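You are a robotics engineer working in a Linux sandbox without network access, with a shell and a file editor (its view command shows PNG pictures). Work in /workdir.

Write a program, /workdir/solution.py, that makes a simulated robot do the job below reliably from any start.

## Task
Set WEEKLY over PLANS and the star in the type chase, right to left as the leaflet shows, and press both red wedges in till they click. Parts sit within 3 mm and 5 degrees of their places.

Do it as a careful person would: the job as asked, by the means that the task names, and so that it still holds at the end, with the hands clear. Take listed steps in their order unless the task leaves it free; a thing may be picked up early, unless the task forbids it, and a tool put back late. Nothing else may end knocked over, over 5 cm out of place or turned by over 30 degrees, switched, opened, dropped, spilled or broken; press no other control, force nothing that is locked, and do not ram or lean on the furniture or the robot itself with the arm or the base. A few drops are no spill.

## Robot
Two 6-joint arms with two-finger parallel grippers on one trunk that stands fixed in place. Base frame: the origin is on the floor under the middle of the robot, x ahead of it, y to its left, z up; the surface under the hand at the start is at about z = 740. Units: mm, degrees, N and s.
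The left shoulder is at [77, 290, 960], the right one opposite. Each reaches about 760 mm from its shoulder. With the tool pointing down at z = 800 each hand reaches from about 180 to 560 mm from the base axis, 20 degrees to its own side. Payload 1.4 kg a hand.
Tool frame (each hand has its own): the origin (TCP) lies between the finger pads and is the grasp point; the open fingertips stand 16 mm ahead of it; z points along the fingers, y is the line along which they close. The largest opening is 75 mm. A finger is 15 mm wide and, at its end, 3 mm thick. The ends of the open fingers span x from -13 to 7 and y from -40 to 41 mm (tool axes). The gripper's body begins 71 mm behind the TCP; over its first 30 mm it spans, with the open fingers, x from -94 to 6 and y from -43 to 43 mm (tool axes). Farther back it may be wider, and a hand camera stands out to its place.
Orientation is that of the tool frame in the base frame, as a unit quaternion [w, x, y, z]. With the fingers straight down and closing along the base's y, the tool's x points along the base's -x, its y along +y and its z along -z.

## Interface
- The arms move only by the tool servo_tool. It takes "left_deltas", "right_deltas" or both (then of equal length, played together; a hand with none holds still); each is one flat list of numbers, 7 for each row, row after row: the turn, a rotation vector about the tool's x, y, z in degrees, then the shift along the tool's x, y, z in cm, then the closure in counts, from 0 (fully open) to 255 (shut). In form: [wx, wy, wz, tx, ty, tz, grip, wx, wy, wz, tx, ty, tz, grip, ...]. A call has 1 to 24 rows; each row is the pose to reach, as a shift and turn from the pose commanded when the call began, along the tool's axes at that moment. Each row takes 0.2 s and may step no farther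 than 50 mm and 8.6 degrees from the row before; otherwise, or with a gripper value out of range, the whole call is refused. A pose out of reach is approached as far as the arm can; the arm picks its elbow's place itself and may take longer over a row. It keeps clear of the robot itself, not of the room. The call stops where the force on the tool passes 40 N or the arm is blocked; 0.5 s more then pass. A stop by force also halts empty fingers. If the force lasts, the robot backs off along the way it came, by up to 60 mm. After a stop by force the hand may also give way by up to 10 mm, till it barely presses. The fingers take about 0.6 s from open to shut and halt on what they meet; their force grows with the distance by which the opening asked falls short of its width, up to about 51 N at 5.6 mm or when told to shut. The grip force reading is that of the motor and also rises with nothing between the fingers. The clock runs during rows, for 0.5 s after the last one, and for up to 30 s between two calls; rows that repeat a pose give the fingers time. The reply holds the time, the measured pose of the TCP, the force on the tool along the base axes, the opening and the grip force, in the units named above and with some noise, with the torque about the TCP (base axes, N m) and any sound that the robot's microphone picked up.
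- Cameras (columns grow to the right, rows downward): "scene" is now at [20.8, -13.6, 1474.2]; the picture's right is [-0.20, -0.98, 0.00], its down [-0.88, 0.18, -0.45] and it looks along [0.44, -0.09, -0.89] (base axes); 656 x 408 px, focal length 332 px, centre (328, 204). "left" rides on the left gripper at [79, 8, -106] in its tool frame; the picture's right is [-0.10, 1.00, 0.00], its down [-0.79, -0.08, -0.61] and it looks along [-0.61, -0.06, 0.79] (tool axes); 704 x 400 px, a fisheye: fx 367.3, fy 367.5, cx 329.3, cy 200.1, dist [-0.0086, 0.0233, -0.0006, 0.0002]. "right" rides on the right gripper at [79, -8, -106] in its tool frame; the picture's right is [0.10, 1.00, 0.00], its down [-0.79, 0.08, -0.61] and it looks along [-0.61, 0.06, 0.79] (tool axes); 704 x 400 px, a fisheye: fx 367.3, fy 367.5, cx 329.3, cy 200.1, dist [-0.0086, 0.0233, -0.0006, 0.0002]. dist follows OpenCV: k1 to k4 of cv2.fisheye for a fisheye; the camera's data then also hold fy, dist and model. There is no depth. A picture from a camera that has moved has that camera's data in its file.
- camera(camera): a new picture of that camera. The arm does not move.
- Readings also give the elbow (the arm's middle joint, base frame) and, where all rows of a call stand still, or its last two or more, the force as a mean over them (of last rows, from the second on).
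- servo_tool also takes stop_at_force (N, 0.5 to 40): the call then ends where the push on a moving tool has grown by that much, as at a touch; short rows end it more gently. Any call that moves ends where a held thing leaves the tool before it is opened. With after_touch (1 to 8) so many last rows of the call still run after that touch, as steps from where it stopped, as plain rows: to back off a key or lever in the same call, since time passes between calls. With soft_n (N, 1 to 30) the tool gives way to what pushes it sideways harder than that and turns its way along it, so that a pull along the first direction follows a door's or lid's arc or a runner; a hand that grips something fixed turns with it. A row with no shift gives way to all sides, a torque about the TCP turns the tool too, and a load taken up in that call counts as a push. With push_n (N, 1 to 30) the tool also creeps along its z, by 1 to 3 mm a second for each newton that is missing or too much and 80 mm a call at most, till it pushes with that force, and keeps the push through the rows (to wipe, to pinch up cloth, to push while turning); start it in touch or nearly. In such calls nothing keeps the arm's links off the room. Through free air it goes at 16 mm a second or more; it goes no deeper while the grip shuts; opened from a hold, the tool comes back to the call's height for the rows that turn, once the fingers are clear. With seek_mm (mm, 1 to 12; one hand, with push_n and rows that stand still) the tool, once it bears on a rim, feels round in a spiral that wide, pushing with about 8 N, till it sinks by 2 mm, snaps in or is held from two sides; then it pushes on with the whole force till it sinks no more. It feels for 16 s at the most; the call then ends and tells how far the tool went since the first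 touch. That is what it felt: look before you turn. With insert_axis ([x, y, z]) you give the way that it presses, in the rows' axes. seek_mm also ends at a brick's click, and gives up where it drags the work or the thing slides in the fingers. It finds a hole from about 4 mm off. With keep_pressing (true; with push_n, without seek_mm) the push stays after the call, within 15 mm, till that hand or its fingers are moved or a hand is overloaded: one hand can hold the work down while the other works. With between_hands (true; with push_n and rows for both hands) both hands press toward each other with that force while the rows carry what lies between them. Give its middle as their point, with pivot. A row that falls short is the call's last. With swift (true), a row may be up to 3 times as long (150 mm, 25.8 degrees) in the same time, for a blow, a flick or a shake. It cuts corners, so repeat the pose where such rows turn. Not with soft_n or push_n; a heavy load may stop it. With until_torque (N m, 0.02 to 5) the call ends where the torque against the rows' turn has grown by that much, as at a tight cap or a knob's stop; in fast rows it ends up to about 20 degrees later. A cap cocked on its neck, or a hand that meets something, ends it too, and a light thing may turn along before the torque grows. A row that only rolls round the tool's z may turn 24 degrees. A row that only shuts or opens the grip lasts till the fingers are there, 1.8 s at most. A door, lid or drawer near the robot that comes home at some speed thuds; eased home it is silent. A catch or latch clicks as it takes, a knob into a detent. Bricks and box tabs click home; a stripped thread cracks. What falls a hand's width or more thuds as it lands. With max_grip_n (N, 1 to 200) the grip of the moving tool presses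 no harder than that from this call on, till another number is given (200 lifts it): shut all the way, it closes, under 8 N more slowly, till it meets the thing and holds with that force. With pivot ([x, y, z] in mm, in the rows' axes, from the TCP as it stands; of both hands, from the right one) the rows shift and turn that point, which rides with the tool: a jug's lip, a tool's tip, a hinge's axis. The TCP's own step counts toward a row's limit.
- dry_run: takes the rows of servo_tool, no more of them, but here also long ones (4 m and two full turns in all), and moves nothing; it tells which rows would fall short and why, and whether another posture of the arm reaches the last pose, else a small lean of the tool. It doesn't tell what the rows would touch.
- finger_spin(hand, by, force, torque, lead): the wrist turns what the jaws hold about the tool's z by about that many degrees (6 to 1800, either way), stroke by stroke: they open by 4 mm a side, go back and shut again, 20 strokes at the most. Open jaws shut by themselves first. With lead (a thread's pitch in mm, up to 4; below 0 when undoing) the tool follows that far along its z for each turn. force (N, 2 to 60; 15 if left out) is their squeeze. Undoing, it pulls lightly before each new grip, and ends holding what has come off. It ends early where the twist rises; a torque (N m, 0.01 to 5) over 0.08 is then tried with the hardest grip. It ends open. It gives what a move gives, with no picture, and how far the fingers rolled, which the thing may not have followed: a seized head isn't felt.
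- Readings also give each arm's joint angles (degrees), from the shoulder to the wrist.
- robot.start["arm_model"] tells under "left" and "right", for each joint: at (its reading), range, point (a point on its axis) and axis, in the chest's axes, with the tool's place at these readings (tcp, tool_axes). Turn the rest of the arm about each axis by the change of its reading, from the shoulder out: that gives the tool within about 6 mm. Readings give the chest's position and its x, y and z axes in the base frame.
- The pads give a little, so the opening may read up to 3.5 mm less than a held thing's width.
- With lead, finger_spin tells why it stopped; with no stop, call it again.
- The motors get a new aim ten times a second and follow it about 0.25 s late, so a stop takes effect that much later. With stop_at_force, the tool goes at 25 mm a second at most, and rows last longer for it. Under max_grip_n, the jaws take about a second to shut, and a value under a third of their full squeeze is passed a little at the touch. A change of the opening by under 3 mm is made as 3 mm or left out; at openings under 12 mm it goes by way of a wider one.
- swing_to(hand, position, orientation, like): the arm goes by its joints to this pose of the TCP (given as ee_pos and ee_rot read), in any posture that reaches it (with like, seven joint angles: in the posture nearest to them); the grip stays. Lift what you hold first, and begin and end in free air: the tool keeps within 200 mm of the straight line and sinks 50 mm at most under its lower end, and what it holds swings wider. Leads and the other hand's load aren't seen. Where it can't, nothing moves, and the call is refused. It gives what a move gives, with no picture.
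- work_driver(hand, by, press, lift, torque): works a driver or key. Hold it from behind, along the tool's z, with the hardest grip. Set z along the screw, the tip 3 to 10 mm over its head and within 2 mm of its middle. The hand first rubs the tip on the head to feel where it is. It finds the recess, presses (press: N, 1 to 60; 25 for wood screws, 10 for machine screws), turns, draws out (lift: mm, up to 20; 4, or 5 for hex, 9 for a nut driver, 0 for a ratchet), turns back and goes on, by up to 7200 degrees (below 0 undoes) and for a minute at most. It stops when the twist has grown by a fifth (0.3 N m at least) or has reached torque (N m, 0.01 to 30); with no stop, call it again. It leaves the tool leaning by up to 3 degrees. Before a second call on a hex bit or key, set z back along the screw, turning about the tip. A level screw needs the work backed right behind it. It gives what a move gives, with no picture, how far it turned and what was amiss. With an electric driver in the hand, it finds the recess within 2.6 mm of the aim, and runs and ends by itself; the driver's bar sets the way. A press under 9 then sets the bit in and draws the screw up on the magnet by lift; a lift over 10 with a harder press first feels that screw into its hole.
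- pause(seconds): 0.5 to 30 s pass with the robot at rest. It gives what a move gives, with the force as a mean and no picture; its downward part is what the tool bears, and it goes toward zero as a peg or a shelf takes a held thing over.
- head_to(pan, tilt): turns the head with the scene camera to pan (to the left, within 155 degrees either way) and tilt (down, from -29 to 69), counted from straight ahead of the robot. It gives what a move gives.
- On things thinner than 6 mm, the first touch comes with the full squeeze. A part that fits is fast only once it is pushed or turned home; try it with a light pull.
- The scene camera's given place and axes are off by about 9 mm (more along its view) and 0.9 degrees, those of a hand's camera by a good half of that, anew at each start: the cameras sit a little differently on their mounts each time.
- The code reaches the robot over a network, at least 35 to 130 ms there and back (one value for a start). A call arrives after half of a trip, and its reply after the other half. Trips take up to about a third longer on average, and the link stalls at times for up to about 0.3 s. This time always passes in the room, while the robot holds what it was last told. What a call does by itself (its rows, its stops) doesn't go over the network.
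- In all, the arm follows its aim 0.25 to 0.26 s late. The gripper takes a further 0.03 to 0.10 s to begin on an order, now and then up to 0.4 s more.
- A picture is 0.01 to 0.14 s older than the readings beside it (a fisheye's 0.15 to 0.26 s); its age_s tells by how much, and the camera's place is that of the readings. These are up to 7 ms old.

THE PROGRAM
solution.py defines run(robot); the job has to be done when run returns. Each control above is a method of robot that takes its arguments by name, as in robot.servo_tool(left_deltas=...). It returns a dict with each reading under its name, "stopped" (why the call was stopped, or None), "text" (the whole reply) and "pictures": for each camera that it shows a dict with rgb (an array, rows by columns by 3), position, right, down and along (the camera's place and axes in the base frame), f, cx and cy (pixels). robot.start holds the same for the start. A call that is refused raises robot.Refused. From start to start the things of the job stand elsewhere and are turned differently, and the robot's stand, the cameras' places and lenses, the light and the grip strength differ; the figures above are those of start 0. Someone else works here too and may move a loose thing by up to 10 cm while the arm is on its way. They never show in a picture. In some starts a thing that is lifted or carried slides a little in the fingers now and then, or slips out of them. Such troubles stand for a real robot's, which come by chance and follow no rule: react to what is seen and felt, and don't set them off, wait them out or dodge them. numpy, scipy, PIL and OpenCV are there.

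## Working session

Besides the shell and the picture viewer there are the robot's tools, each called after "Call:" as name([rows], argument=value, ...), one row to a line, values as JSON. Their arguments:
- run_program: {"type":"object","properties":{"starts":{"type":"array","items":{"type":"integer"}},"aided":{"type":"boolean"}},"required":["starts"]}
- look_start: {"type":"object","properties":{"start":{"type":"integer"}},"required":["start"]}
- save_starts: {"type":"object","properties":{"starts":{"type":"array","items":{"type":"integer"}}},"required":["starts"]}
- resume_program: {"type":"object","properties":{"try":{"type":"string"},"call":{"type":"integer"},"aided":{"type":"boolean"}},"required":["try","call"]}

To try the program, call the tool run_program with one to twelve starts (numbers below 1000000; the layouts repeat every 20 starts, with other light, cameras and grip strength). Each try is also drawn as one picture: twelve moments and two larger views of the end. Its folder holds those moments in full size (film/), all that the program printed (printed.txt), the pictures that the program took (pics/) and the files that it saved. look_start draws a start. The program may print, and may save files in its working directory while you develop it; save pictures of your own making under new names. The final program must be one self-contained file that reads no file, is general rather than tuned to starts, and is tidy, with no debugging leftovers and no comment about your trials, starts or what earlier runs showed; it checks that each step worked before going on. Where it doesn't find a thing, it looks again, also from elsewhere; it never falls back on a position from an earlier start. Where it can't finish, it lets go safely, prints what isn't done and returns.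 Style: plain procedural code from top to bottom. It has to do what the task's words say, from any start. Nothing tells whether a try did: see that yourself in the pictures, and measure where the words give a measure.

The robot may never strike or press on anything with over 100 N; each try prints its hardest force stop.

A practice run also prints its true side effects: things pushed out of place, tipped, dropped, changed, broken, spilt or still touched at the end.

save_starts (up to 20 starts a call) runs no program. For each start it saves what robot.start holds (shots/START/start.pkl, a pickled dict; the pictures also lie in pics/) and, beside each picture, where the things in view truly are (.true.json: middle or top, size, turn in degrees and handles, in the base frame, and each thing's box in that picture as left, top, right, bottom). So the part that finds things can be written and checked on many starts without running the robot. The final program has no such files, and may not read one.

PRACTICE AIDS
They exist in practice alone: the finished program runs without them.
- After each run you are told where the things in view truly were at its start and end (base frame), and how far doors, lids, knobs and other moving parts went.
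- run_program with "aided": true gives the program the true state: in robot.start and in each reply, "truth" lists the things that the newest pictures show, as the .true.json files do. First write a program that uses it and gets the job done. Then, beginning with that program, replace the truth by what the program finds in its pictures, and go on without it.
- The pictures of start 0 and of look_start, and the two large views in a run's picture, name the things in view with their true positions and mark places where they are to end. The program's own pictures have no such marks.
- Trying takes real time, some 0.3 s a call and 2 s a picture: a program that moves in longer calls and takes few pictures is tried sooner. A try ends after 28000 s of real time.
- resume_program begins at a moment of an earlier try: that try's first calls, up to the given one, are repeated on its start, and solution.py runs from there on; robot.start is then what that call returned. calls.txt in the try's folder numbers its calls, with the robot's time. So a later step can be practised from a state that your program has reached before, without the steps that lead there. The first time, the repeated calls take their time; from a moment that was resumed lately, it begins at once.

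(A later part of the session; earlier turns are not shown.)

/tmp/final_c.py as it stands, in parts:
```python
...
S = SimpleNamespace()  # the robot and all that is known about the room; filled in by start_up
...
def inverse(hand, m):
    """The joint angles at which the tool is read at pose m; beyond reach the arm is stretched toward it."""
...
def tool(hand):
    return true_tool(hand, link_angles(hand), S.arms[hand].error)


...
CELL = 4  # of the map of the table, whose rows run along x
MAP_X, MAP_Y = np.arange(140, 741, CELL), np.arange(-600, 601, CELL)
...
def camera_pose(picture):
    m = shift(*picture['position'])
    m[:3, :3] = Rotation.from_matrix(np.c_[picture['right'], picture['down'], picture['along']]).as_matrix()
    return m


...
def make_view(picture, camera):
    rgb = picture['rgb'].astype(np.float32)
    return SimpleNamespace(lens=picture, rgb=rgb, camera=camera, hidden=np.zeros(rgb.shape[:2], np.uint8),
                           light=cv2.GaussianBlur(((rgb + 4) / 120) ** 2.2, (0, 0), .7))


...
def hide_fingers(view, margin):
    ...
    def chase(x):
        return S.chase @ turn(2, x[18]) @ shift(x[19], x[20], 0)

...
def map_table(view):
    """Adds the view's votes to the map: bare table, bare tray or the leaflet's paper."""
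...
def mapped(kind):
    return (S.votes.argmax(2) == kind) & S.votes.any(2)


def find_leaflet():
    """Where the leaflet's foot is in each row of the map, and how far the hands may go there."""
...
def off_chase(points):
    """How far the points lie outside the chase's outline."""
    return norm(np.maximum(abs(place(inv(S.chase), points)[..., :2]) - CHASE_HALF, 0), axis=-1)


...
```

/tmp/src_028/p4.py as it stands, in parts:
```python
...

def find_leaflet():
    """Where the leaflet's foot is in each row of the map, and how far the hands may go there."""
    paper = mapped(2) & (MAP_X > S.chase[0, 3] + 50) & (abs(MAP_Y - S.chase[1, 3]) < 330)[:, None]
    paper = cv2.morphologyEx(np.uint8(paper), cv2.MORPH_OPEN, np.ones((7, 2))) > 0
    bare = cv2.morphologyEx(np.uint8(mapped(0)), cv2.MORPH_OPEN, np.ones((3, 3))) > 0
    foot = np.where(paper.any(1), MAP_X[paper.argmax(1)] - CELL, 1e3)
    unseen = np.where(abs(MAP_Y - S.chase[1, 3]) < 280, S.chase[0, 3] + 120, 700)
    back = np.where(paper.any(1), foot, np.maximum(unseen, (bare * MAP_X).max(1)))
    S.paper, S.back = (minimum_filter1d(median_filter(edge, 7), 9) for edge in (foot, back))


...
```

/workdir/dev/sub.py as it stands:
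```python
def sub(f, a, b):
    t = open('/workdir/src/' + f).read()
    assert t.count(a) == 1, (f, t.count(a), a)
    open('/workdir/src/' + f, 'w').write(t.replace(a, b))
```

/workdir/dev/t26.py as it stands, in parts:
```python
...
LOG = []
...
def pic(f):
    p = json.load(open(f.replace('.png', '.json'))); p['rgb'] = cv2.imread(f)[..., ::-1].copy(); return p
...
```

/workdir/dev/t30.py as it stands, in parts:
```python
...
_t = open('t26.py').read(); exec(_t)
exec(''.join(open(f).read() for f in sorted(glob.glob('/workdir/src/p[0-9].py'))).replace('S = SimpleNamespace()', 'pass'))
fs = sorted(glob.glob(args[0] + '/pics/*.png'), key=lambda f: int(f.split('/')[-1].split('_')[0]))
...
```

```bash
cd /workdir; cat dev/t26.py; ls runs | tail -40; nproc; grep -n "MAP_X\|CELL" src/p1.py src/p2.py src/p3.py; grep -n "S.back\|S.paper\|on_leaflet" src/*.py
```

```text
import sys, json, glob, cv2, pickle, os, numpy as np
np.set_printoptions(precision=1, suppress=True, linewidth=200)
exec(''.join(open(f).read() for f in sorted(glob.glob('/workdir/src/p[0-9].py'))))
LOG = []
def note(*a): LOG.append(a)
def pic(f):
    p = json.load(open(f.replace('.png', '.json'))); p['rgb'] = cv2.imread(f)[..., ::-1].copy(); return p
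st = pickle.load(open('/workdir/shots/0/start.pkl', 'rb'))
def entries(run):
    if os.path.exists(run + '/views.pkl'):
        d = pickle.load(open(run + '/views.pkl', 'rb'))
        return [dict(e, lens=dict(e['lens'], rgb=cv2.imdecode(e['jpg'], 1))) for e in d['views'][:22]], {h: a['given_mount'] for h, a in d['arms'].items()}
    E = []
    for f in sorted(glob.glob(run + '/pics/*.png'))[3:]:
        h = f.split('_')[-1][:-4]; E.append(dict(lens=pic(f)) if h == 'scene' else dict(lens=pic(f), hand=h))
        if len(E) > 30: break
    return E, {h: inv(read_pose(st, h)) @ camera_pose(st['pictures'][h]) for h in SIDE}
class Out(Exception): pass
for run in sys.argv[1:]:
    E, mounts = entries(run)
    S.arms, S.set, S.parts = {}, {}, []
    for h in SIDE: S.arms[h] = SimpleNamespace(error=np.zeros(12), base_inverse=np.eye(4), given_mount=mounts[h], mount=mounts[h], calibrated=False)
    sc = E[0]['lens']; LOG.clear()
    view = make_view(sc, camera_pose(sc)); found = best_chase(view, [m @ turn(2, y) for m in chase_guesses(view, (400, 0), 260) for y in (0, 180)], (1, 1, 5, 10, 10, 5), (3, 2, 2))
    S.chase = level(found.pose, 760); print(run[-12:])
    for hand in SIDE:
        Q = [e for e in E if e.get('hand') == hand]
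        if '103' in run: Q = Q[8:] + Q[:8]
        if len(Q) < 8: continue
        def viewpoint(*a): return np.eye(4)
        def go(*a): pass
        def spot_chase(): raise Out
        def look(hand):
            e, arm = Q.pop(0), S.arms[hand]
            arm.q = arm.aim = e['q'] if 'q' in e else inverse(hand, camera_pose(e['lens']) @ inv(arm.given_mount))
            view = make_view(e['lens'], tool(hand) @ arm.mount)
            view.hand, view.q, view.tool, view.width = hand, arm.q, tool(hand), e.get('width', 75 * (1 - arm.grip / 255))
            hide_fingers(view, 16); return view
        LOG.clear()
        try: calibrate(hand)
        except Out: print('   FAILED')
        ss = [l[1] for l in LOG if l[0] == 'search']
        # shares: prediction / best colour guess / flipped
        print('  ', hand[0], '| worst %.1f' % max(l[1] for l in LOG if l[0] == 'worst'), [(l[2], l[3][3:6], l[3][9:]) for l in LOG if l[0] == 'cal'], flush=True)
        W = [l for l in LOG if l[0] == 'worst']
        if max(l[1] for l in W) > 2.3: print('     ', np.array([l[1] for l in W]), max(W, key=lambda l: l[1])[2])
025_start46
025_start47
025_start49
025_start50
025_start58
025_start63
025_start77
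026_start100
026_start101
026_start102
026_start103
026_start104
026_start105
026_start106
026_start107
026_start108
026_start109
027_start110
027_start111
027_start112
027_start113
027_start114
027_start115
027_start116
027_start117
027_start118
027_start119
027_start123
027_start143
028_start200
028_start201
028_start202
028_start203
028_start204
028_start205
028_start206
028_start207
028_start208
028_start209
029_start209
2
src/p2.py:4:CELL = 4  # of the map of the table, whose rows run along x
src/p2.py:5:MAP_X, MAP_Y = np.arange(140, 741, CELL), np.arange(-600, 601, CELL)
src/p3.py:198:    S.votes = np.zeros((len(MAP_Y), len(MAP_X), 3), int)
src/p1.py:142:    too_far = (x - np.interp(y, MAP_Y, S.back) - LEAFLET_LEAN * (z - TABLE)).max()
src/p3.py:199:    S.back = S.paper = np.full(len(MAP_Y), 1e3)
src/p4.py:41:    S.paper, S.back = (minimum_filter1d(median_filter(edge, 7), 9) for edge in (foot, back))
src/p4.py:44:def on_leaflet(point):
src/p4.py:45:    return point[0] > np.interp(point[1], MAP_Y, S.paper)
src/p4.py:71:    spots = spots[(off_chase(spots) > 34) & (x > 230) & (x < np.interp(y, MAP_Y, S.back) - 50)]
src/p4.py:200:    if on_leaflet(point) or not well_seen(view, point, 13):
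src/p4.py:226:               if not on_leaflet(part.pose[:3, 3]) and all(apart(part.pose, m) > 12 for _, m in set_parts())]
src/p4.py:262:        worth[cells[:, 0] > np.interp(cells[:, 1], MAP_Y, S.paper) - 10] = 0
src/x7.py:3:    S.back = S.paper = np.full(len(MAP_Y), 1e3)
```

View /workdir/v/a.png

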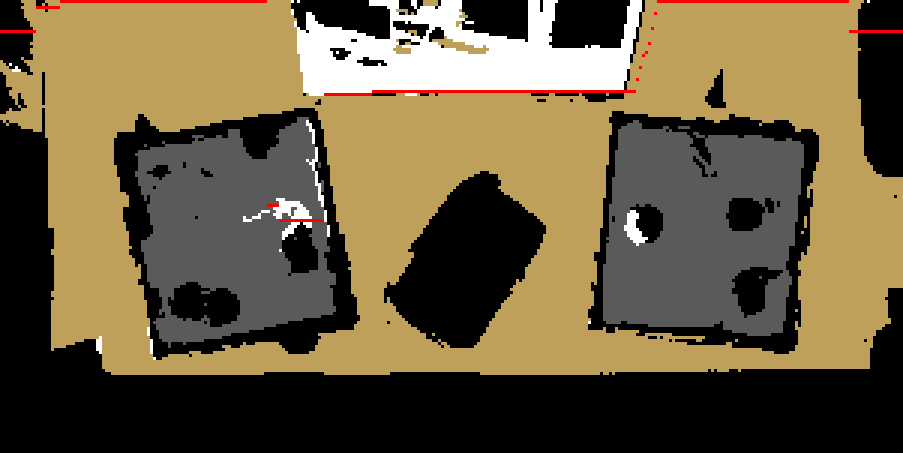

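```bash
cd /workdir/dev; export OMP_NUM_THREADS=1; mkdir -p /tmp/votes; cat > t31.py <<'EOF'
import sys
args = sys.argv[1:]; sys.argv = ['', args[0]]
_t = open('t26.py').read(); exec(_t)
exec(''.join(open(f).read() for f in sorted(glob.glob('/workdir/src/p[0-9].py'))).replace('S = SimpleNamespace()', 'pass'))
fs = sorted(glob.glob(args[0] + '/pics/*.png'), key=lambda f: int(f.split('/')[-1].split('_')[0]))
fs = [f for f in fs[3:] if 'scene' not in f]
S.votes = np.zeros((len(MAP_Y), len(MAP_X), 3), int); S.trail = None; S.mishap = False; S.failures = []; find_leaflet()
def load(f, w=75):
    hand = f.split('_')[-1][:-4]; p = pic(f); arm = S.arms[hand]
    arm.q = arm.aim = inverse(hand, camera_pose(p) @ inv(arm.given_mount))
    view = make_view(p, tool(hand) @ arm.mount); view.hand, view.tool, view.width = hand, tool(hand), w; hide_fingers(view, 2)
    return view
H = []
for i, f in enumerate(fs):
    v = load(f)
    if i >= 16:
        if off_chase(v.tool[:3, 3]) < 10 and v.tool[2, 3] < 825: continue
        if v.tool[2, 3] < 830: v = load(f, 48)
    map_table(v); H.append(S.votes.astype(np.uint8))
np.savez_compressed('/tmp/votes/' + args[0].split('/')[-1] + '.npz', votes=np.array(H), chase=S.chase)
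EOF
sed -n 150,220p ../src/p3.py
time (ls -d ../runs/02[678]_* | grep -v 103 | xargs -P2 -n1 python3 t31.py > /tmp/t31.log 2>&1); ls /tmp/votes | wc -l; grep -i -B2 -A5 "error\|FAILED" /tmp/t31.log | head -30
```

```text
    """Looks at the chase from all round, fitting the arm's errors as it goes.

    Returns the views, the sightings that agree with each other and the table's colour; or None if they are too few.
    """
    views, sightings, colours, agreed = [], [], [], False
    for roll, lean, distance, width in ((0, 0, 280, 75), (-50, 12, 250, 75), (-100, -12, 220, 50), (-30, -24, 220, 75),
                                        (20, 12, 200, 50), (55, -24, 230, 75), (100, 0, 210, 75), (0, -12, 200, 34)):
        goal = viewpoint(hand, S.chase[:3, 3], distance + abs(extra_roll), roll * SIDE[hand] + extra_roll, lean)
        if goal is None:
            continue
        S.arms[hand].grip = grip_count(width)
        go(hand, goal)
        view = look(hand)
        views.append(view)
        found = search_chase(view, (6, 6, 10, 20, 20, 20), (14, 10, 7, 4, 3, 2, 2))
        if found:
            sighting = view.q, inv(view.camera) @ found.pose
            agreed = solve_arm(hand, sightings + [sighting])
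            if agreed:
                sightings.append(sighting)
                colours.append(table_colour(view, found.pose))
    if agreed and len(sightings) >= 4:
        return views, sightings, np.median(np.vstack(colours), axis=0)


def calibrate(hand):
    """Works out where the hand and its camera truly are."""
    arm = S.arms[hand]
    for extra_roll in 0, 20, -20, 40:
        seen = circle_chase(hand, extra_roll)
        if seen:
            views, sightings, arm.table = seen
            calibrate_mount(hand, views)
            arm.calibrated = True
            if solve_arm(hand, sightings):
                arm.open_view = make_view(views[0].lens, tool(hand) @ arm.mount)
                arm.open_view.hand, arm.open_view.tool, arm.open_view.width = hand, tool(hand), 75
                hide_fingers(arm.open_view, 2)
                note('cal', hand, len(sightings), arm.error, twist(inv(arm.given_mount) @ arm.mount), twist(S.chase))
                return
        arm.error, arm.base_inverse, arm.mount, arm.calibrated = np.zeros(12), np.eye(4), arm.given_mount, False
        spot_chase()
    raise RuntimeError(f'the {hand} arm could not be calibrated against the chase')


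def start_up(robot):
    S.robot, S.arms, S.set, S.parts, S.locked = robot, {}, {}, [], 0
    S.trail, S.failures, S.mishap = None, [], False
    S.votes = np.zeros((len(MAP_Y), len(MAP_X), 3), int)
    S.back = S.paper = np.full(len(MAP_Y), 1e3)
    for hand in SIDE:
        here = read_pose(robot.start, hand)
        mount = inv(here) @ camera_pose(robot.start['pictures'][hand])
        S.arms[hand] = SimpleNamespace(aim=inverse(hand, here), grip=0, error=np.zeros(12), base_inverse=np.eye(4),
                                       given_mount=mount, mount=mount, calibrated=False, parked=False, lost=False,
                                       still=True, stopped_at=None)
    take_readings(robot.start)
    for hand in SIDE:
        find_command(hand)
    spot_chase()
    find_leaflet()
    calibrate('left')
    by_left = S.chase
    calibrate('right')
    if apart(by_left, S.chase) < 22 and by_left[:3, 0] @ S.chase[:3, 0] > .999:  # one frame for both arms
        arm = S.arms['right']
        arm.base_inverse = arm.base_inverse @ S.chase @ inv(by_left)
        arm.error[6:] = twist(inv(shoulder('right')) @ inv(arm.base_inverse) @ shoulder('right'))
        S.chase = by_left


28
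   l | worst 2.0 [(8, array([-1.6, -2.5,  2.2]), array([-2.5,  8. ,  1.5]))]
027_start114
   FAILED
   l | worst 0.8 []
   r | worst 1.9 [(8, array([-2.1,  1.7,  2.6]), array([-3.7, -3.6,  3. ]))]
   r | worst 1.5 [(8, array([ 2.2,  0.2, -1.1]), array([11.5, -2.3, -2.5]))]
Traceback (most recent call last):
  File "/workdir/dev/t31.py", line 19, in <module>
--
  File "<string>", line 886, in map_table
  File "<string>", line 872, in tints
AttributeError: 'types.SimpleNamespace' object has no attribute 'table'
027_start115
   l | worst 1.7 [(8, array([ 1.6, -0.6, -0.4]), array([13. ,  0.8, -0.6]))]
027_start116
   l | worst 2.3 [(8, array([-2.2, -0.2,  0.4]), array([-4.3,  0.2,  3.5]))]
   r | worst 1.8 [(8, array([ 1.8, -0.1, -1. ]), array([11.6, -1.2, -1.8]))]
--
   l | worst 2.9 [(8, array([ 3. ,  0.9, -0.8]), array([13.6, -4. , -3.2]))]
027_start118
   FAILED
   l | worst 12.1 []
      [0.  0.2 1.3 1.9 2.9 2.6 2.8 2.5 2.7] [0.8 1.  1.8 1.9 2.9]
   r | worst 1.7 [(8, array([-2.2, -1.1,  0.8]), array([-7.8,  3. ,  3.8]))]
      [ 0.1  2.4  4.8 12.1 11.6 11.8] [12.1  0.3  2.2]
   r | worst 2.6 [(8, array([ 1.9, -0.1, -0.6]), array([10. , -0.9, -3.2]))]
--
  File "<string>", line 886, in map_table
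  File "<string>", line 872, in tints
AttributeError: 'types.SimpleNamespace' object has no attribute 'table'
real	2m55.066s
user	5m12.216s
sys	0m5.245s
```

```bash
cd /workdir; for r in runs/02[678]_*; do [ -f /tmp/votes/$(basename $r).npz ] || { echo $r; ls $r/pics | sed -n 4,34p | sed 's/.json//;s/.png//' | uniq | tr '\n' ' '; echo; ls $r/pics/*.png | sed -n 4,32p | sed 's/.*_//;s/.png//' | cut -c1 | tr -d '\n'; echo; }; done
cd dev; export OMP_NUM_THREADS=1; cat > t32.py <<'EOF'
import glob, numpy as np, cv2
from types import SimpleNamespace
exec(''.join(open(f).read() for f in sorted(glob.glob('/workdir/src/p[0-9].py'))))
ims = []
for f in sorted(glob.glob('/tmp/votes/*.npz')):
    d = np.load(f); V = d['votes']; S.chase = d['chase']
    S.votes = V[-1]; big = None; false = []; true = []
    for i in list(range(len(V) - 1, -1, -1)):
        S.votes = V[i]
        paper = mapped(2) & (MAP_X > S.chase[0, 3] + 50) & (abs(MAP_Y - S.chase[1, 3]) < 330)[:, None]
        paper = cv2.morphologyEx(np.uint8(paper), cv2.MORPH_OPEN, np.ones((7, 2)))
        n, lab, st, _ = cv2.connectedComponentsWithStats(paper)
        comps = [(int(a), int(MAP_X[x]), int(h * 4), int(w * 4), int(MAP_Y[y])) for x, y, w, h, a in st[1:]]
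        if big is None: big = max(comps); first = i
        false += [(c, i) for c in comps if c[1] < big[1] - 40]
        t = [c for c in comps if c[1] >= big[1] - 40]
        true.append(max(t) if t else None)
    true = true[::-1]
    print(f[-12:-4], 'chase %d' % S.chase[0, 3], 'big', big, '| first', [(i, t[0], t[2]) for i, t in enumerate(true) if t][:1], 'at8', true[7] and true[7][0], 'at16', true[15] and true[15][0], '| false', len(false), max(false) if false else '')
EOF
python3 t32.py
```

```text
runs/026_start103
000_right 000_scene 008_scene 012_left 014_left 017_left 019_left 022_left 024_left 027_left 031_left 036_scene 040_left 042_left 045_left 047_left 
sllllllllsllllllllslllllllls
runs/027_start114
000_right 000_scene 007_scene 011_left 013_left 016_left 018_left 021_left 023_left 026_left 030_left 035_scene 039_left 041_left 044_left 046_left 
sllllllllsllllllllrrrrrrrrrrr
runs/027_start118
000_right 000_scene 007_scene 011_left 013_left 016_left 018_left 021_left 023_left 026_left 028_left 035_right 037_right 040_right 042_right 045_right 
sllllllllrrrrrrrrrrrrlllllrrr
runs/028_start207
000_right 000_scene 007_scene 011_left 015_left 017_left 020_left 022_left 025_left 027_left 031_left 036_scene 040_left 042_left 045_left 047_left 
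sllllllllsllllllllrrrrrrrrrrr
start100 chase 408 big (1803, 656, 444, 88, -304) | first [(0, 513, 228)] at8 1059 at16 1510 | false 0 
start101 chase 391 big (3825, 560, 540, 184, -296) | first [(0, 923, 280)] at8 1830 at16 2343 | false 0 
start102 chase 349 big (3837, 544, 460, 200, -284) | first [(0, 707, 216)] at8 1798 at16 2048 | false 0 
start104 chase 299 big (3693, 516, 472, 168, -200) | first [(0, 674, 188)] at8 1896 at16 2158 | false 16 ((185, 356, 60, 72, -280), 29)
start105 chase 403 big (2074, 580, 452, 116, -280) | first [(0, 345, 128)] at8 1288 at16 1975 | false 0 
start106 chase 462 big (2031, 656, 460, 88, -264) | first [(0, 618, 148)] at8 1456 at16 1899 | false 0 
start107 chase 374 big (1866, 652, 436, 92, -304) | first [(0, 179, 80)] at8 474 at16 1526 | false 0 
start108 chase 471 big (1239, 684, 444, 60, -252) | first [(0, 325, 160)] at8 325 at16 1176 | false 0 
start109 chase 391 big (2711, 620, 452, 124, -240) | first [(0, 1359, 260)] at8 2056 at16 2086 | false 0 
start110 chase 382 big (1082, 540, 276, 96, -252) | first [(6, 14, 28)] at8 14 at16 1058 | false 0 
start111 chase 381 big (1851, 592, 448, 104, -188) | first [(0, 244, 104)] at8 1365 at16 1884 | false 0 
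start112 chase 403 big (3493, 576, 516, 168, -352) | first [(0, 1410, 292)] at8 2466 at16 2868 | false 0 
start113 chase 312 big (3720, 532, 484, 212, -276) | first [(0, 1078, 268)] at8 1999 at16 2224 | false 38 ((47, 456, 64, 16, -332), 28)
start115 chase 350 big (3747, 548, 532, 196, -248) | first [(0, 1129, 272)] at8 1988 at16 2452 | false 0 
start116 chase 353 big (4992, 524, 484, 220, -240) | first [(0, 985, 284)] at8 2978 at16 3644 | false 0 
start117 chase 516 big (718, 712, 444, 32, -280) | first [(0, 268, 240)] at8 363 at16 694 | false 0 
start119 chase 416 big (2712, 632, 452, 112, -184) | first [(0, 971, 184)] at8 2154 at16 2486 | false 0 
start123 chase 277 big (2928, 516, 448, 228, -192) | first [(0, 54, 36)] at8 471 at16 913 | false 10 ((38, 364, 40, 16, -308), 20)
start143 chase 278 big (5502, 512, 516, 232, -248) | first [(0, 1085, 232)] at8 2140 at16 2269 | false 0 
start200 chase 408 big (1990, 652, 448, 92, -300) | first [(0, 931, 252)] at8 1253 at16 1732 | false 5 ((16, 500, 32, 8, -268), 16)
start201 chase 390 big (2197, 564, 456, 128, -232) | first [(0, 490, 180)] at8 1114 at16 1916 | false 0 
start202 chase 349 big (3831, 544, 460, 200, -284) | first [(0, 529, 208)] at8 1744 at16 1965 | false 0 
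start203 chase 279 big (4673, 516, 516, 228, -248) | first [(0, 511, 208)] at8 1862 at16 2072 | false 0 
start204 chase 299 big (2594, 520, 460, 152, -188) | first [(0, 606, 184)] at8 1557 at16 2103 | false 19 ((226, 356, 64, 76, -280), 21)
start205 chase 401 big (2358, 580, 452, 136, -280) | first [(0, 606, 188)] at8 1736 at16 2150 | false 0 
start206 chase 460 big (2036, 656, 456, 88, -264) | first [(0, 612, 136)] at8 1424 at16 1906 | false 0 
start208 chase 471 big (1345, 680, 444, 64, -256) | first [(0, 641, 220)] at8 776 at16 1308 | false 0 
start209 chase 391 big (2399, 620, 448, 124, -240) | first [(0, 908, 280)] at8 1441 at16 2116 | false 28 ((14, 452, 28, 8, 188), 59)
```

```bash
cd /workdir/dev; export OMP_NUM_THREADS=1; python3 - <<'EOF'
from sub import sub
sub('p4.py', '''def find_leaflet():
    """Where the leaflet's foot is in each row of the map, and how far the hands may go there."""
    paper = mapped(2) & (MAP_X > S.chase[0, 3] + 50) & (abs(MAP_Y - S.chase[1, 3]) < 330)[:, None]
    paper = cv2.morphologyEx(np.uint8(paper), cv2.MORPH_OPEN, np.ones((7, 2))) > 0
    bare''', '''def leaflet_cells():
    """The cells of the map that show the leaflet; pale patches that are narrow, or far before the largest, do not."""
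    pale = mapped(2) & (MAP_X > S.chase[0, 3] + 50) & (abs(MAP_Y - S.chase[1, 3]) < 330)[:, None]
    pale = cv2.morphologyEx(np.uint8(pale), cv2.MORPH_OPEN, np.ones((7, 2)))
    _, labels, patches, _ = cv2.connectedComponentsWithStats(pale)
    front, _, _, width, area = patches.T
    wide = (np.arange(len(patches)) > 0) & (width * CELL > 100)
    return (wide & ((front[np.argmax(area * wide)] - front) * CELL < 60))[labels]


def find_leaflet():
    """Where the leaflet's foot is in each row of the map, and how far the hands may go there."""
    paper = leaflet_cells()
    bare''')
EOF
cat > t33.py <<'EOF'
import glob, numpy as np, cv2
from types import SimpleNamespace
exec(''.join(open(f).read() for f in sorted(glob.glob('/workdir/src/p[0-9].py'))))
ims = []
for f in sorted(glob.glob('/tmp/votes/*.npz')):
    d = np.load(f); V = d['votes']; S.chase = d['chase']
    S.votes = V[-1]; find_leaflet(); foot = S.paper.copy(); rows = foot < 900; lo = foot.min(); out = []
    core = rows & (foot < lo + 40)
    for i in range(15, len(V)):
        S.votes = V[i]; find_leaflet(); out.append((S.paper.min() - lo, (S.back - foot)[core].max(), (S.back - foot)[core].min(), (S.paper[core] > 900).mean()))
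    out = np.array(out)
    print(f[-12:-4], 'foot', lo, 'paper before final by', -out[:, 0].min(), 'back beyond foot', out[:, 1].max(), 'short', out[:, 2].min(), 'rows w/o paper %.2f' % out[:, 3].max())
    if f[-7:-4] in ('204', '209', '110', '113', '123', '117'):
        S.votes = V[22 if f[-7:-4] != '209' else -1]; find_leaflet()
        im = np.zeros((*S.votes.shape[:2], 3), np.uint8); im[mapped(0)] = 90, 160, 190; im[mapped(1)] = 90; im[mapped(2)] = 255, 0, 255; im[leaflet_cells()] = 255
        for j in range(len(MAP_Y)): im[j, min(len(MAP_X) - 1, int((S.back[j] - 140) / 4))] = 0, 0, 255
        ims.append(cv2.resize(im.transpose(1, 0, 2)[::-1, ::-1], None, fx=2, fy=2, interpolation=0))
cv2.imwrite('/workdir/v/a.png', np.vstack([np.hstack(ims[i:i + 2]) for i in range(0, 6, 2)]))
EOF
python3 t33.py
```

```text
start100 foot 652.0 paper before final by -0.0 back beyond foot 4.0 short -12.0 rows w/o paper 0.01
start101 foot 556.0 paper before final by -0.0 back beyond foot 8.0 short -8.0 rows w/o paper 0.00
start102 foot 540.0 paper before final by -0.0 back beyond foot 12.0 short -8.0 rows w/o paper 0.00
start104 foot 512.0 paper before final by -0.0 back beyond foot 12.0 short -12.0 rows w/o paper 0.00
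start105 foot 576.0 paper before final by -0.0 back beyond foot 8.0 short -4.0 rows w/o paper 0.00
start106 foot 652.0 paper before final by -0.0 back beyond foot 16.0 short -4.0 rows w/o paper 0.04
start107 foot 648.0 paper before final by -0.0 back beyond foot 12.0 short -185.04468197085026 rows w/o paper 0.06
start108 foot 680.0 paper before final by -0.0 back beyond foot 24.0 short -4.0 rows w/o paper 0.01
start109 foot 616.0 paper before final by -0.0 back beyond foot 20.0 short -116.63296941462437 rows w/o paper 0.08
start110 foot 536.0 paper before final by -0.0 back beyond foot 40.0 short -16.0 rows w/o paper 0.00
start111 foot 588.0 paper before final by 4.0 back beyond foot 4.0 short -12.0 rows w/o paper 0.00
start112 foot 572.0 paper before final by -0.0 back beyond foot 16.0 short -8.0 rows w/o paper 0.00
start113 foot 528.0 paper before final by -0.0 back beyond foot 4.0 short -16.0 rows w/o paper 0.00
start115 foot 544.0 paper before final by -0.0 back beyond foot 16.0 short -4.0 rows w/o paper 0.00
start116 foot 520.0 paper before final by -0.0 back beyond foot 12.0 short -20.0 rows w/o paper 0.00
start117 foot 708.0 paper before final by 4.0 back beyond foot 4.0 short -12.0 rows w/o paper 0.02
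start119 foot 628.0 paper before final by -0.0 back beyond foot 84.0 short -4.0 rows w/o paper 0.01
start123 foot 512.0 paper before final by -0.0 back beyond foot 200.0 short -134.24555802565237 rows w/o paper 0.36
start143 foot 508.0 paper before final by 4.0 back beyond foot 144.0 short -113.23874194398155 rows w/o paper 0.17
start200 foot 648.0 paper before final by -0.0 back beyond foot 36.0 short -12.0 rows w/o paper 0.00
start201 foot 560.0 paper before final by -0.0 back beyond foot 16.0 short -16.0 rows w/o paper 0.00
start202 foot 540.0 paper before final by 4.0 back beyond foot 16.0 short -90.66996303552475 rows w/o paper 0.00
start203 foot 512.0 paper before final by -0.0 back beyond foot 20.0 short -4.0 rows w/o paper 0.00
start204 foot 516.0 paper before final by -0.0 back beyond foot 0.0 short -4.0 rows w/o paper 0.00
start205 foot 576.0 paper before final by -0.0 back beyond foot 4.0 short -8.0 rows w/o paper 0.00
start206 foot 652.0 paper before final by -0.0 back beyond foot 16.0 short -103.17997664191194 rows w/o paper 0.06
start208 foot 676.0 paper before final by -0.0 back beyond foot 8.0 short -4.0 rows w/o paper 0.00
start209 foot 616.0 paper before final by 4.0 back beyond foot 24.0 short -36.0 rows w/o paper 0.00
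```

View /workdir/v/a.png

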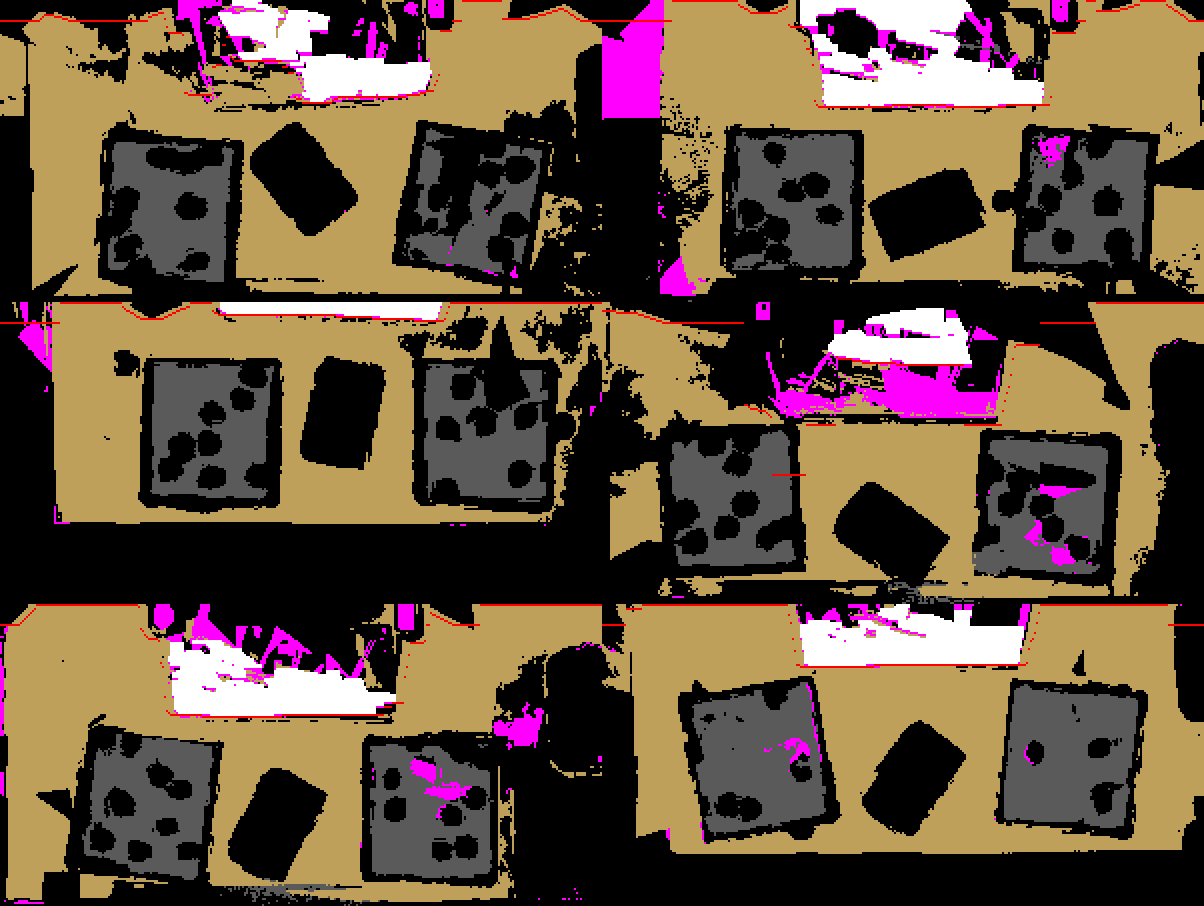

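```bash
cd /workdir/dev; export OMP_NUM_THREADS=1; python3 - <<'EOF'
from sub import sub
t = open('/workdir/src/p4.py').read()
a = t[t.index('def leaflet_cells():'):t.index('    foot = np.where(paper.any(1)')]
sub('p4.py', a, '''def tray_cells():
    """The cells of the map that lie within a tray, whatever they show."""
    grey = cv2.morphologyEx(np.uint8(mapped(1)), cv2.MORPH_OPEN, np.ones((3, 3)))
    trays = np.zeros_like(grey)
    for outline in cv2.findContours(grey, cv2.RETR_EXTERNAL, cv2.CHAIN_APPROX_SIMPLE)[0]:
        if cv2.contourArea(outline) * CELL ** 2 > 80 ** 2:
            cv2.fillConvexPoly(trays, cv2.convexHull(outline), 1)
    return trays > 0


def leaflet_cells():
    """The cells of the map that show the leaflet: wide pale patches behind the chase's middle, outside the trays."""
    pale = mapped(2) & ~tray_cells() & (MAP_X > S.chase[0, 3] + 50) & (abs(MAP_Y - S.chase[1, 3]) < 330)[:, None]
    pale = cv2.morphologyEx(np.uint8(pale), cv2.MORPH_OPEN, np.ones((7, 2)))
    _, labels, patches, _ = cv2.connectedComponentsWithStats(pale)
    return (pale > 0) & (patches[labels, cv2.CC_STAT_HEIGHT] * CELL > 80)


def find_leaflet():
    """Where the leaflet's foot is in each row of the map, and how far the hands may go there."""
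    paper = leaflet_cells()
    bare = tray_cells() | (cv2.morphologyEx(np.uint8(mapped(0)), cv2.MORPH_OPEN, np.ones((3, 3))) > 0)
''')
EOF
sed -i 's/im\[mapped(1)\] = 90; im\[mapped(2)\] = 255, 0, 255/im[tray_cells()] = 0, 80, 0; im[mapped(1)] = 90; im[mapped(2)] = 255, 0, 255/' t33.py; python3 t33.py
```

```text
start100 foot 652.0 paper before final by -0.0 back beyond foot 4.0 short -12.0 rows w/o paper 0.01
start101 foot 556.0 paper before final by -0.0 back beyond foot 8.0 short -8.0 rows w/o paper 0.00
start102 foot 540.0 paper before final by -0.0 back beyond foot 12.0 short -8.0 rows w/o paper 0.00
start104 foot 512.0 paper before final by -0.0 back beyond foot 12.0 short -12.0 rows w/o paper 0.00
start105 foot 576.0 paper before final by -0.0 back beyond foot 8.0 short -4.0 rows w/o paper 0.00
start106 foot 652.0 paper before final by -0.0 back beyond foot 16.0 short -4.0 rows w/o paper 0.04
start107 foot 648.0 paper before final by -0.0 back beyond foot 12.0 short -116.0 rows w/o paper 0.06
start108 foot 680.0 paper before final by -0.0 back beyond foot 24.0 short -4.0 rows w/o paper 0.01
start109 foot 616.0 paper before final by -0.0 back beyond foot 20.0 short -112.0 rows w/o paper 0.08
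start110 foot 536.0 paper before final by -0.0 back beyond foot 40.0 short -16.0 rows w/o paper 0.00
start111 foot 588.0 paper before final by 4.0 back beyond foot 4.0 short -12.0 rows w/o paper 0.00
start112 foot 572.0 paper before final by -0.0 back beyond foot 16.0 short -8.0 rows w/o paper 0.00
start113 foot 528.0 paper before final by -0.0 back beyond foot 4.0 short -16.0 rows w/o paper 0.00
start115 foot 544.0 paper before final by -0.0 back beyond foot 16.0 short -4.0 rows w/o paper 0.00
start116 foot 520.0 paper before final by -0.0 back beyond foot 12.0 short -20.0 rows w/o paper 0.00
start117 foot 708.0 paper before final by 4.0 back beyond foot 4.0 short -12.0 rows w/o paper 0.02
start119 foot 628.0 paper before final by -0.0 back beyond foot 84.0 short -4.0 rows w/o paper 0.01
start123 foot 512.0 paper before final by -0.0 back beyond foot 88.0 short -48.0 rows w/o paper 0.04
start143 foot 508.0 paper before final by 4.0 back beyond foot 24.0 short -8.0 rows w/o paper 0.00
start200 foot 648.0 paper before final by -0.0 back beyond foot 36.0 short -12.0 rows w/o paper 0.00
start201 foot 560.0 paper before final by -0.0 back beyond foot 16.0 short -16.0 rows w/o paper 0.00
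start202 foot 540.0 paper before final by 4.0 back beyond foot 16.0 short -90.66996303552475 rows w/o paper 0.00
start203 foot 512.0 paper before final by -0.0 back beyond foot 20.0 short -4.0 rows w/o paper 0.00
start204 foot 516.0 paper before final by -0.0 back beyond foot 0.0 short -4.0 rows w/o paper 0.00
start205 foot 576.0 paper before final by -0.0 back beyond foot 4.0 short -8.0 rows w/o paper 0.00
start206 foot 652.0 paper before final by -0.0 back beyond foot 16.0 short -103.17997664191194 rows w/o paper 0.06
start208 foot 676.0 paper before final by -0.0 back beyond foot 8.0 short -4.0 rows w/o paper 0.00
start209 foot 616.0 paper before final by 4.0 back beyond foot 24.0 short -36.0 rows w/o paper 0.00
```

View /workdir/v/a.png

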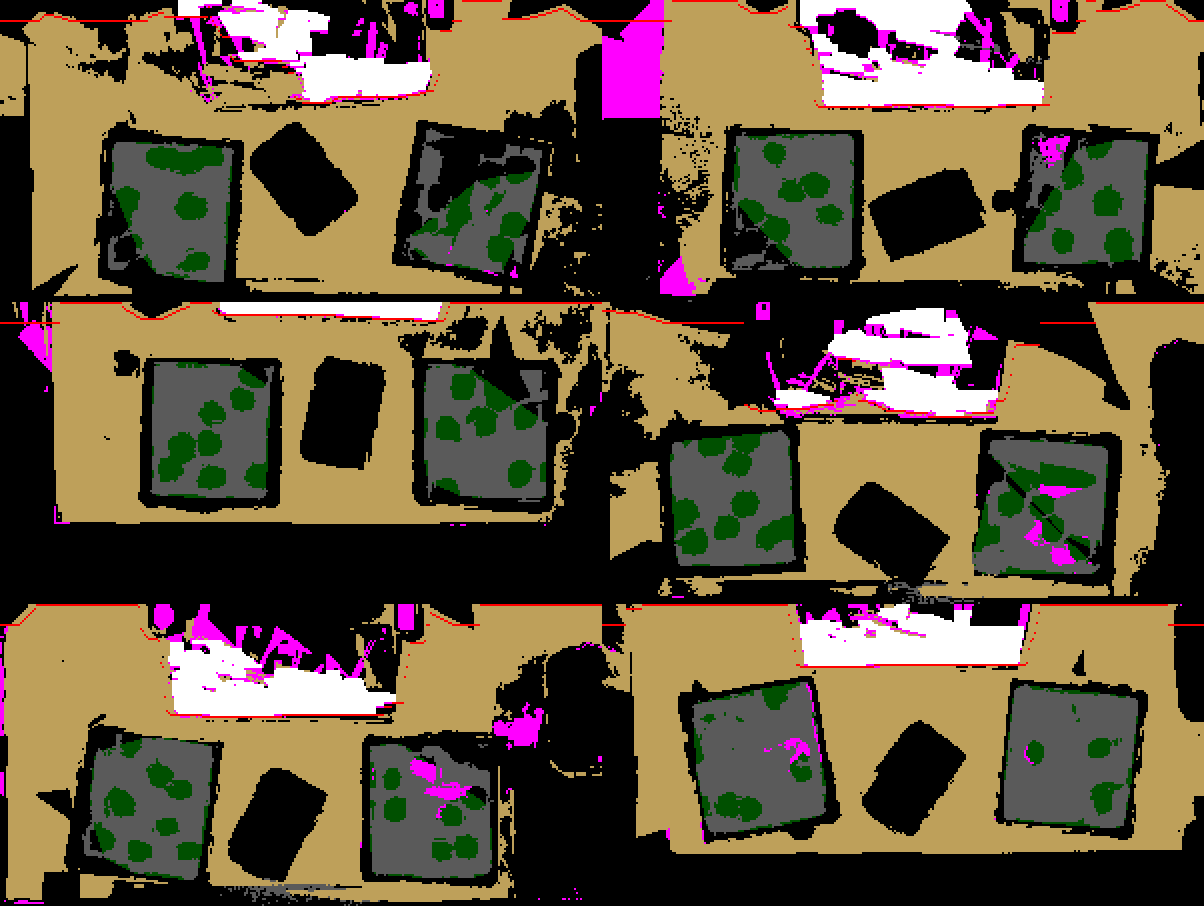

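```bash
cd /workdir; sed -n 1,149p src/p3.py
```

```text
# ---------------------------------------------------------------- looking and calibrating

CLEAR = 815  # the TCP's height when it travels over the work


def rise(hand, height=CLEAR):
    here = tool(hand)
    if here[2, 3] < height - 6:
        glide(hand, [raised(here, height - here[2, 3])], hold=0)


def go(hand, goal):
    """Goes up, over and to a pose, once the other hand is out of the way."""
    for other in SIDE:
        if other != hand:
            park(other)
    S.arms[hand].parked = False
    rise(hand)
    travel(hand, goal)


def park(hand):
    if not S.arms[hand].parked:
        rise(hand, CLEAR + 30)
        here = tool(hand)
        if here[2, 3] < 890:
            travel(hand, shift(340, 290 * SIDE[hand], 890) @ DOWN)
        travel(hand, shift(255, 490 * SIDE[hand], 930) @ turn(2, 40 * SIDE[hand]) @ DOWN)
        S.arms[hand].parked = True


def viewpoint(hand, target, distance, roll=0, lean=0, off_axis=20):
    """An easy pose, near the wished roll and lean, from which the camera sees the target above the fingers."""
    x, y = target[:2] - shoulder(hand)[:2, 3]
    seen_at = S.arms[hand].mount[:3, 3] + distance * turn(1, -off_axis)[:3, 2]
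    options = []
    for r, n in itertools.product(range(-105, 106, 15), (-36, -24, -12, 0, 12, 24)):
        m = shift(*target) @ turn(2, np.degrees(np.arctan2(y, x)) + r) @ DOWN @ turn(1, n) @ shift(*-seen_at)
        m[2, 3] = max(m[2, 3], CLEAR - 10)
        options.append((strain(hand, m) + abs(r - roll) / 25 + abs(n - lean) / 12, m))
    cost, m = min(options, key=lambda option: option[0])
    return m if cost < 15 else None


def set_parts():
    """The parts that have been set, with their poses."""
    return [(name, S.chase @ m) for name, m in S.set.values()]


def fit_chase(view, guess, sigma, reaches, held=()):
    covers = [(name, guess @ m) for name, m in S.set.values()] + list(held)
    return fit([view], guess, chase_model, sigma, reaches, covers)


def best_chase(view, guesses, sigma, reaches):
    fits = [fit_chase(view, guess, sigma, reaches) for guess in guesses]
    note('search', [(round(float(f.share), 2), round(f.points), round(twist(f.pose)[2])) for f in fits])
    return max((f for f in fits if f.share > .42 and f.points > 45), key=lambda f: f.points, default=None)


def search_chase(view, sigma=(.3, .3, 10, 20, 20, 2), reaches=(7, 4, 3, 2)):
    """The chase near where it was last seen, and the same way round: a part of it may fit either way."""
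    guesses = [S.chase] + chase_guesses(view, S.chase[:2, 3], 130)
    return best_chase(view, [m if m[:2, 0] @ S.chase[:2, 0] > 0 else m @ turn(2, 180) for m in guesses], sigma, reaches)


def level(m, z):
    """The pose set level at that height."""
    return shift(m[0, 3], m[1, 3], z) @ turn(2, np.degrees(np.arctan2(m[1, 0], m[0, 0])))


def overview():
    picture = photograph('scene')
    return make_view(picture, camera_pose(picture))


def spot_chase():
    """Finds the chase roughly with the head's camera, with both hands out of the way."""
    for hand in SIDE:
        park(hand)
    for pan, tilt in (0, 63), (20, 56), (-20, 56):
        S.robot.head_to(pan=pan, tilt=tilt)
        view = overview()
        guesses = [m @ turn(2, yaw) for m in chase_guesses(view, (400, 0), 260) for yaw in (0, 180)]
        found = best_chase(view, guesses, (1, 1, 5, 10, 10, 5), (3, 2, 2))
        if found:
            S.chase = level(found.pose, TABLE + CHASE_HEIGHT)
            return
    raise RuntimeError('the chase is not to be seen')


def calibrate_mount(hand, views):
    """Finds where the camera sits on the hand from the outline of the fingers."""
    arm = S.arms[hand]
    to_camera = inv(arm.given_mount)
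    views = [SimpleNamespace(lens=v.lens, light=v.light, width=v.width, camera=np.eye(4), hidden=0 * v.hidden)
             for v in views]

    def model(view, _):
        chains = [place(to_camera, chain) for chain in finger_chains(hand, view.width)]
        return edges(np.vstack([c[:-1] for c in chains]), np.vstack([c[1:] for c in chains]), BRIGHT, 2.5)

    rough = max((fit(views[:3], shift(x, y, 0), model, (.1, .1, .1, 5, 5, 7), (14, 8, 4, 3))
                 for x, y in itertools.product((-5, 0, 5), repeat=2)), key=lambda found: found.points)
    arm.mount = arm.given_mount @ inv(fit(views, rough.pose, model, (.3, .3, .3, 4, 4, 6), (3, 2, 2)).pose)


def solve_arm(hand, sightings):
    """Fits the arm's errors to sightings of the chase (joint angles, chase as the camera saw it).

    Returns whether they agree, but for one that may be a little off; if not, nothing is changed.
    """
    arm = S.arms[hand]
    usual = np.r_[.15, .9, 0, 0, 0, 0, 0, -.95, 0, 0, 0, 0, np.zeros(9)]
    freedom = np.r_[.3, .5, .5, 4, 2.5, 3, .2, .4, .1, 30, 30, 30, [.25] * 3, [.7 if arm.calibrated else 5] * 3,
                    20, 50, 50]
    middle = np.array([0, 20, 5, -25, 0, 0.])  # about here the TCP is read where it truly is

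    def chase(x):
        return S.chase @ turn(2, x[18]) @ shift(x[19], x[20], 0)

    def misfits(x):
        return np.array([twist(inv(chase(x)) @ true_tool(hand, q, x) @ arm.mount @ pose(x[12:18]) @ seen)
                         for q, seen in sightings]) / [.17, .17, .17, .5, .5, .5]

    def residuals(x):
        drift = (true_tool(hand, middle, x) - forward(hand, middle))[:3, 3]
        misfit = misfits(x).ravel()
        return np.r_[misfit / (1 + (misfit / 4) ** 2) ** .25, (x - usual) / freedom, drift / 3]

    x = least_squares(residuals, np.r_[arm.error, np.zeros(9)], x_scale=freedom, max_nfev=20).x
    worst = abs(misfits(x)).max(1)
    note('worst', worst.max() / 2, worst / 2)
    if worst.max() > 16 or (worst > 6).sum() > 1:
        return False
    arm.error, arm.base_inverse, S.chase = x[:12], inv(base_error(hand, x)), chase(x)
    if arm.calibrated:
        arm.mount = arm.mount @ pose(x[12:18])
    return True


def table_colour(view, chase):
    """Samples of the table's colour from around the chase."""
    rgb, seen = flatten(view, raised(chase, -CHASE_HEIGHT), 125, 88, .25)
    seen[5:-5, 5:-5] = False
    return rgb[seen]


def circle_chase(hand, extra_roll):
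```

```bash
cd /workdir/dev; export OMP_NUM_THREADS=1; cat > t34.py <<'EOF'
import sys
_t = open('t26.py').read().replace("        ss = [l[1] for l in LOG if l[0] == 'search']", "        for l in LOG: print('     ', *[np.round(a, 2) if isinstance(a, (float, np.ndarray)) else a for a in l])\n        break")
exec(_t)
EOF
python3 t34.py ../runs/027_start114 ../runs/028_start207 2>&1 | cut -c1-220; python3 - <<'EOF'
import cv2, glob, numpy as np
rows = []
for r in ('027_start114', '028_start207'):
    fs = sorted(glob.glob('/workdir/runs/%s/pics/*_left.png' % r))[1:9]
    ims = [cv2.resize(cv2.imread(f), (352, 200)) for f in fs]
    rows += [np.hstack(ims[:4]), np.hstack(ims[4:])]
cv2.imwrite('/workdir/v/a.png', np.vstack(rows))
EOF
```

```text
027_start114
   FAILED
      search [(0.14, 74, 46), (0.25, 123, 52), (0.06, 33, 28), (0.05, 27, 6)]
      search [(0.09, 38, 54), (0.37, 156, 54), (0.06, 25, 27), (0.08, 26, 67)]
      search [(0.15, 45, 52), (0.36, 117, 52), (0.08, 35, 25), (0.12, 56, 31)]
      search [(0.26, 117, 50), (0.19, 85, 48), (0.06, 26, 96), (0.1, 44, 63)]
      search [(0.16, 73, 57), (0.26, 124, 52), (0.11, 56, 50), (0.06, 25, 87)]
      search [(0.17, 74, 41), (0.2, 89, 54), (0.05, 26, 77), (0.05, 25, 108)]
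      search [(0.69, 159, 52), (0.08, 16, 118), (0.09, 23, -35), (0.68, 158, 52)]
      worst 0.04 [0.]
      search [(0.17, 77, 54), (0.66, 307, 53), (0.05, 21, 19), (0.06, 23, 79)]
      worst 0.76 [0.8 0.8]
028_start207
   FAILED
      search [(0.27, 108, 172), (0.16, 57, 165), (0.1, 42, 138), (0.08, 35, -174)]
      search [(0.19, 70, 171), (0.18, 68, 165), (0.05, 23, 144), (0.07, 29, -179)]
      search [(0.19, 64, 177), (0.08, 31, 91), (0.08, 31, 91), (0.13, 50, 162)]
      search [(0.48, 223, 170), (0.18, 78, 169), (0.05, 28, -168), (0.13, 65, 177)]
      worst 0.03 [0.]
      search [(0.58, 212, 171), (0.58, 212, 171), (0.04, 17, -151), (0.07, 27, -173)]
      worst 0.38 [0.4 0.4]
      search [(0.2, 84, 176), (0.57, 222, 171), (0.07, 33, 147), (0.12, 57, 155)]
      worst 6.27 [1.  6.3 0.9]
      search [(0.2, 77, 172), (0.69, 250, 170), (0.05, 23, 149), (0.04, 17, 136)]
      worst 6.0 [6.  5.3 0.7 0.9]
      search [(0.7, 216, 170), (0.7, 217, 170), (0.05, 20, -157), (0.15, 41, 150)]
      worst 10.68 [10.7  0.8  0.6  2.1]
```

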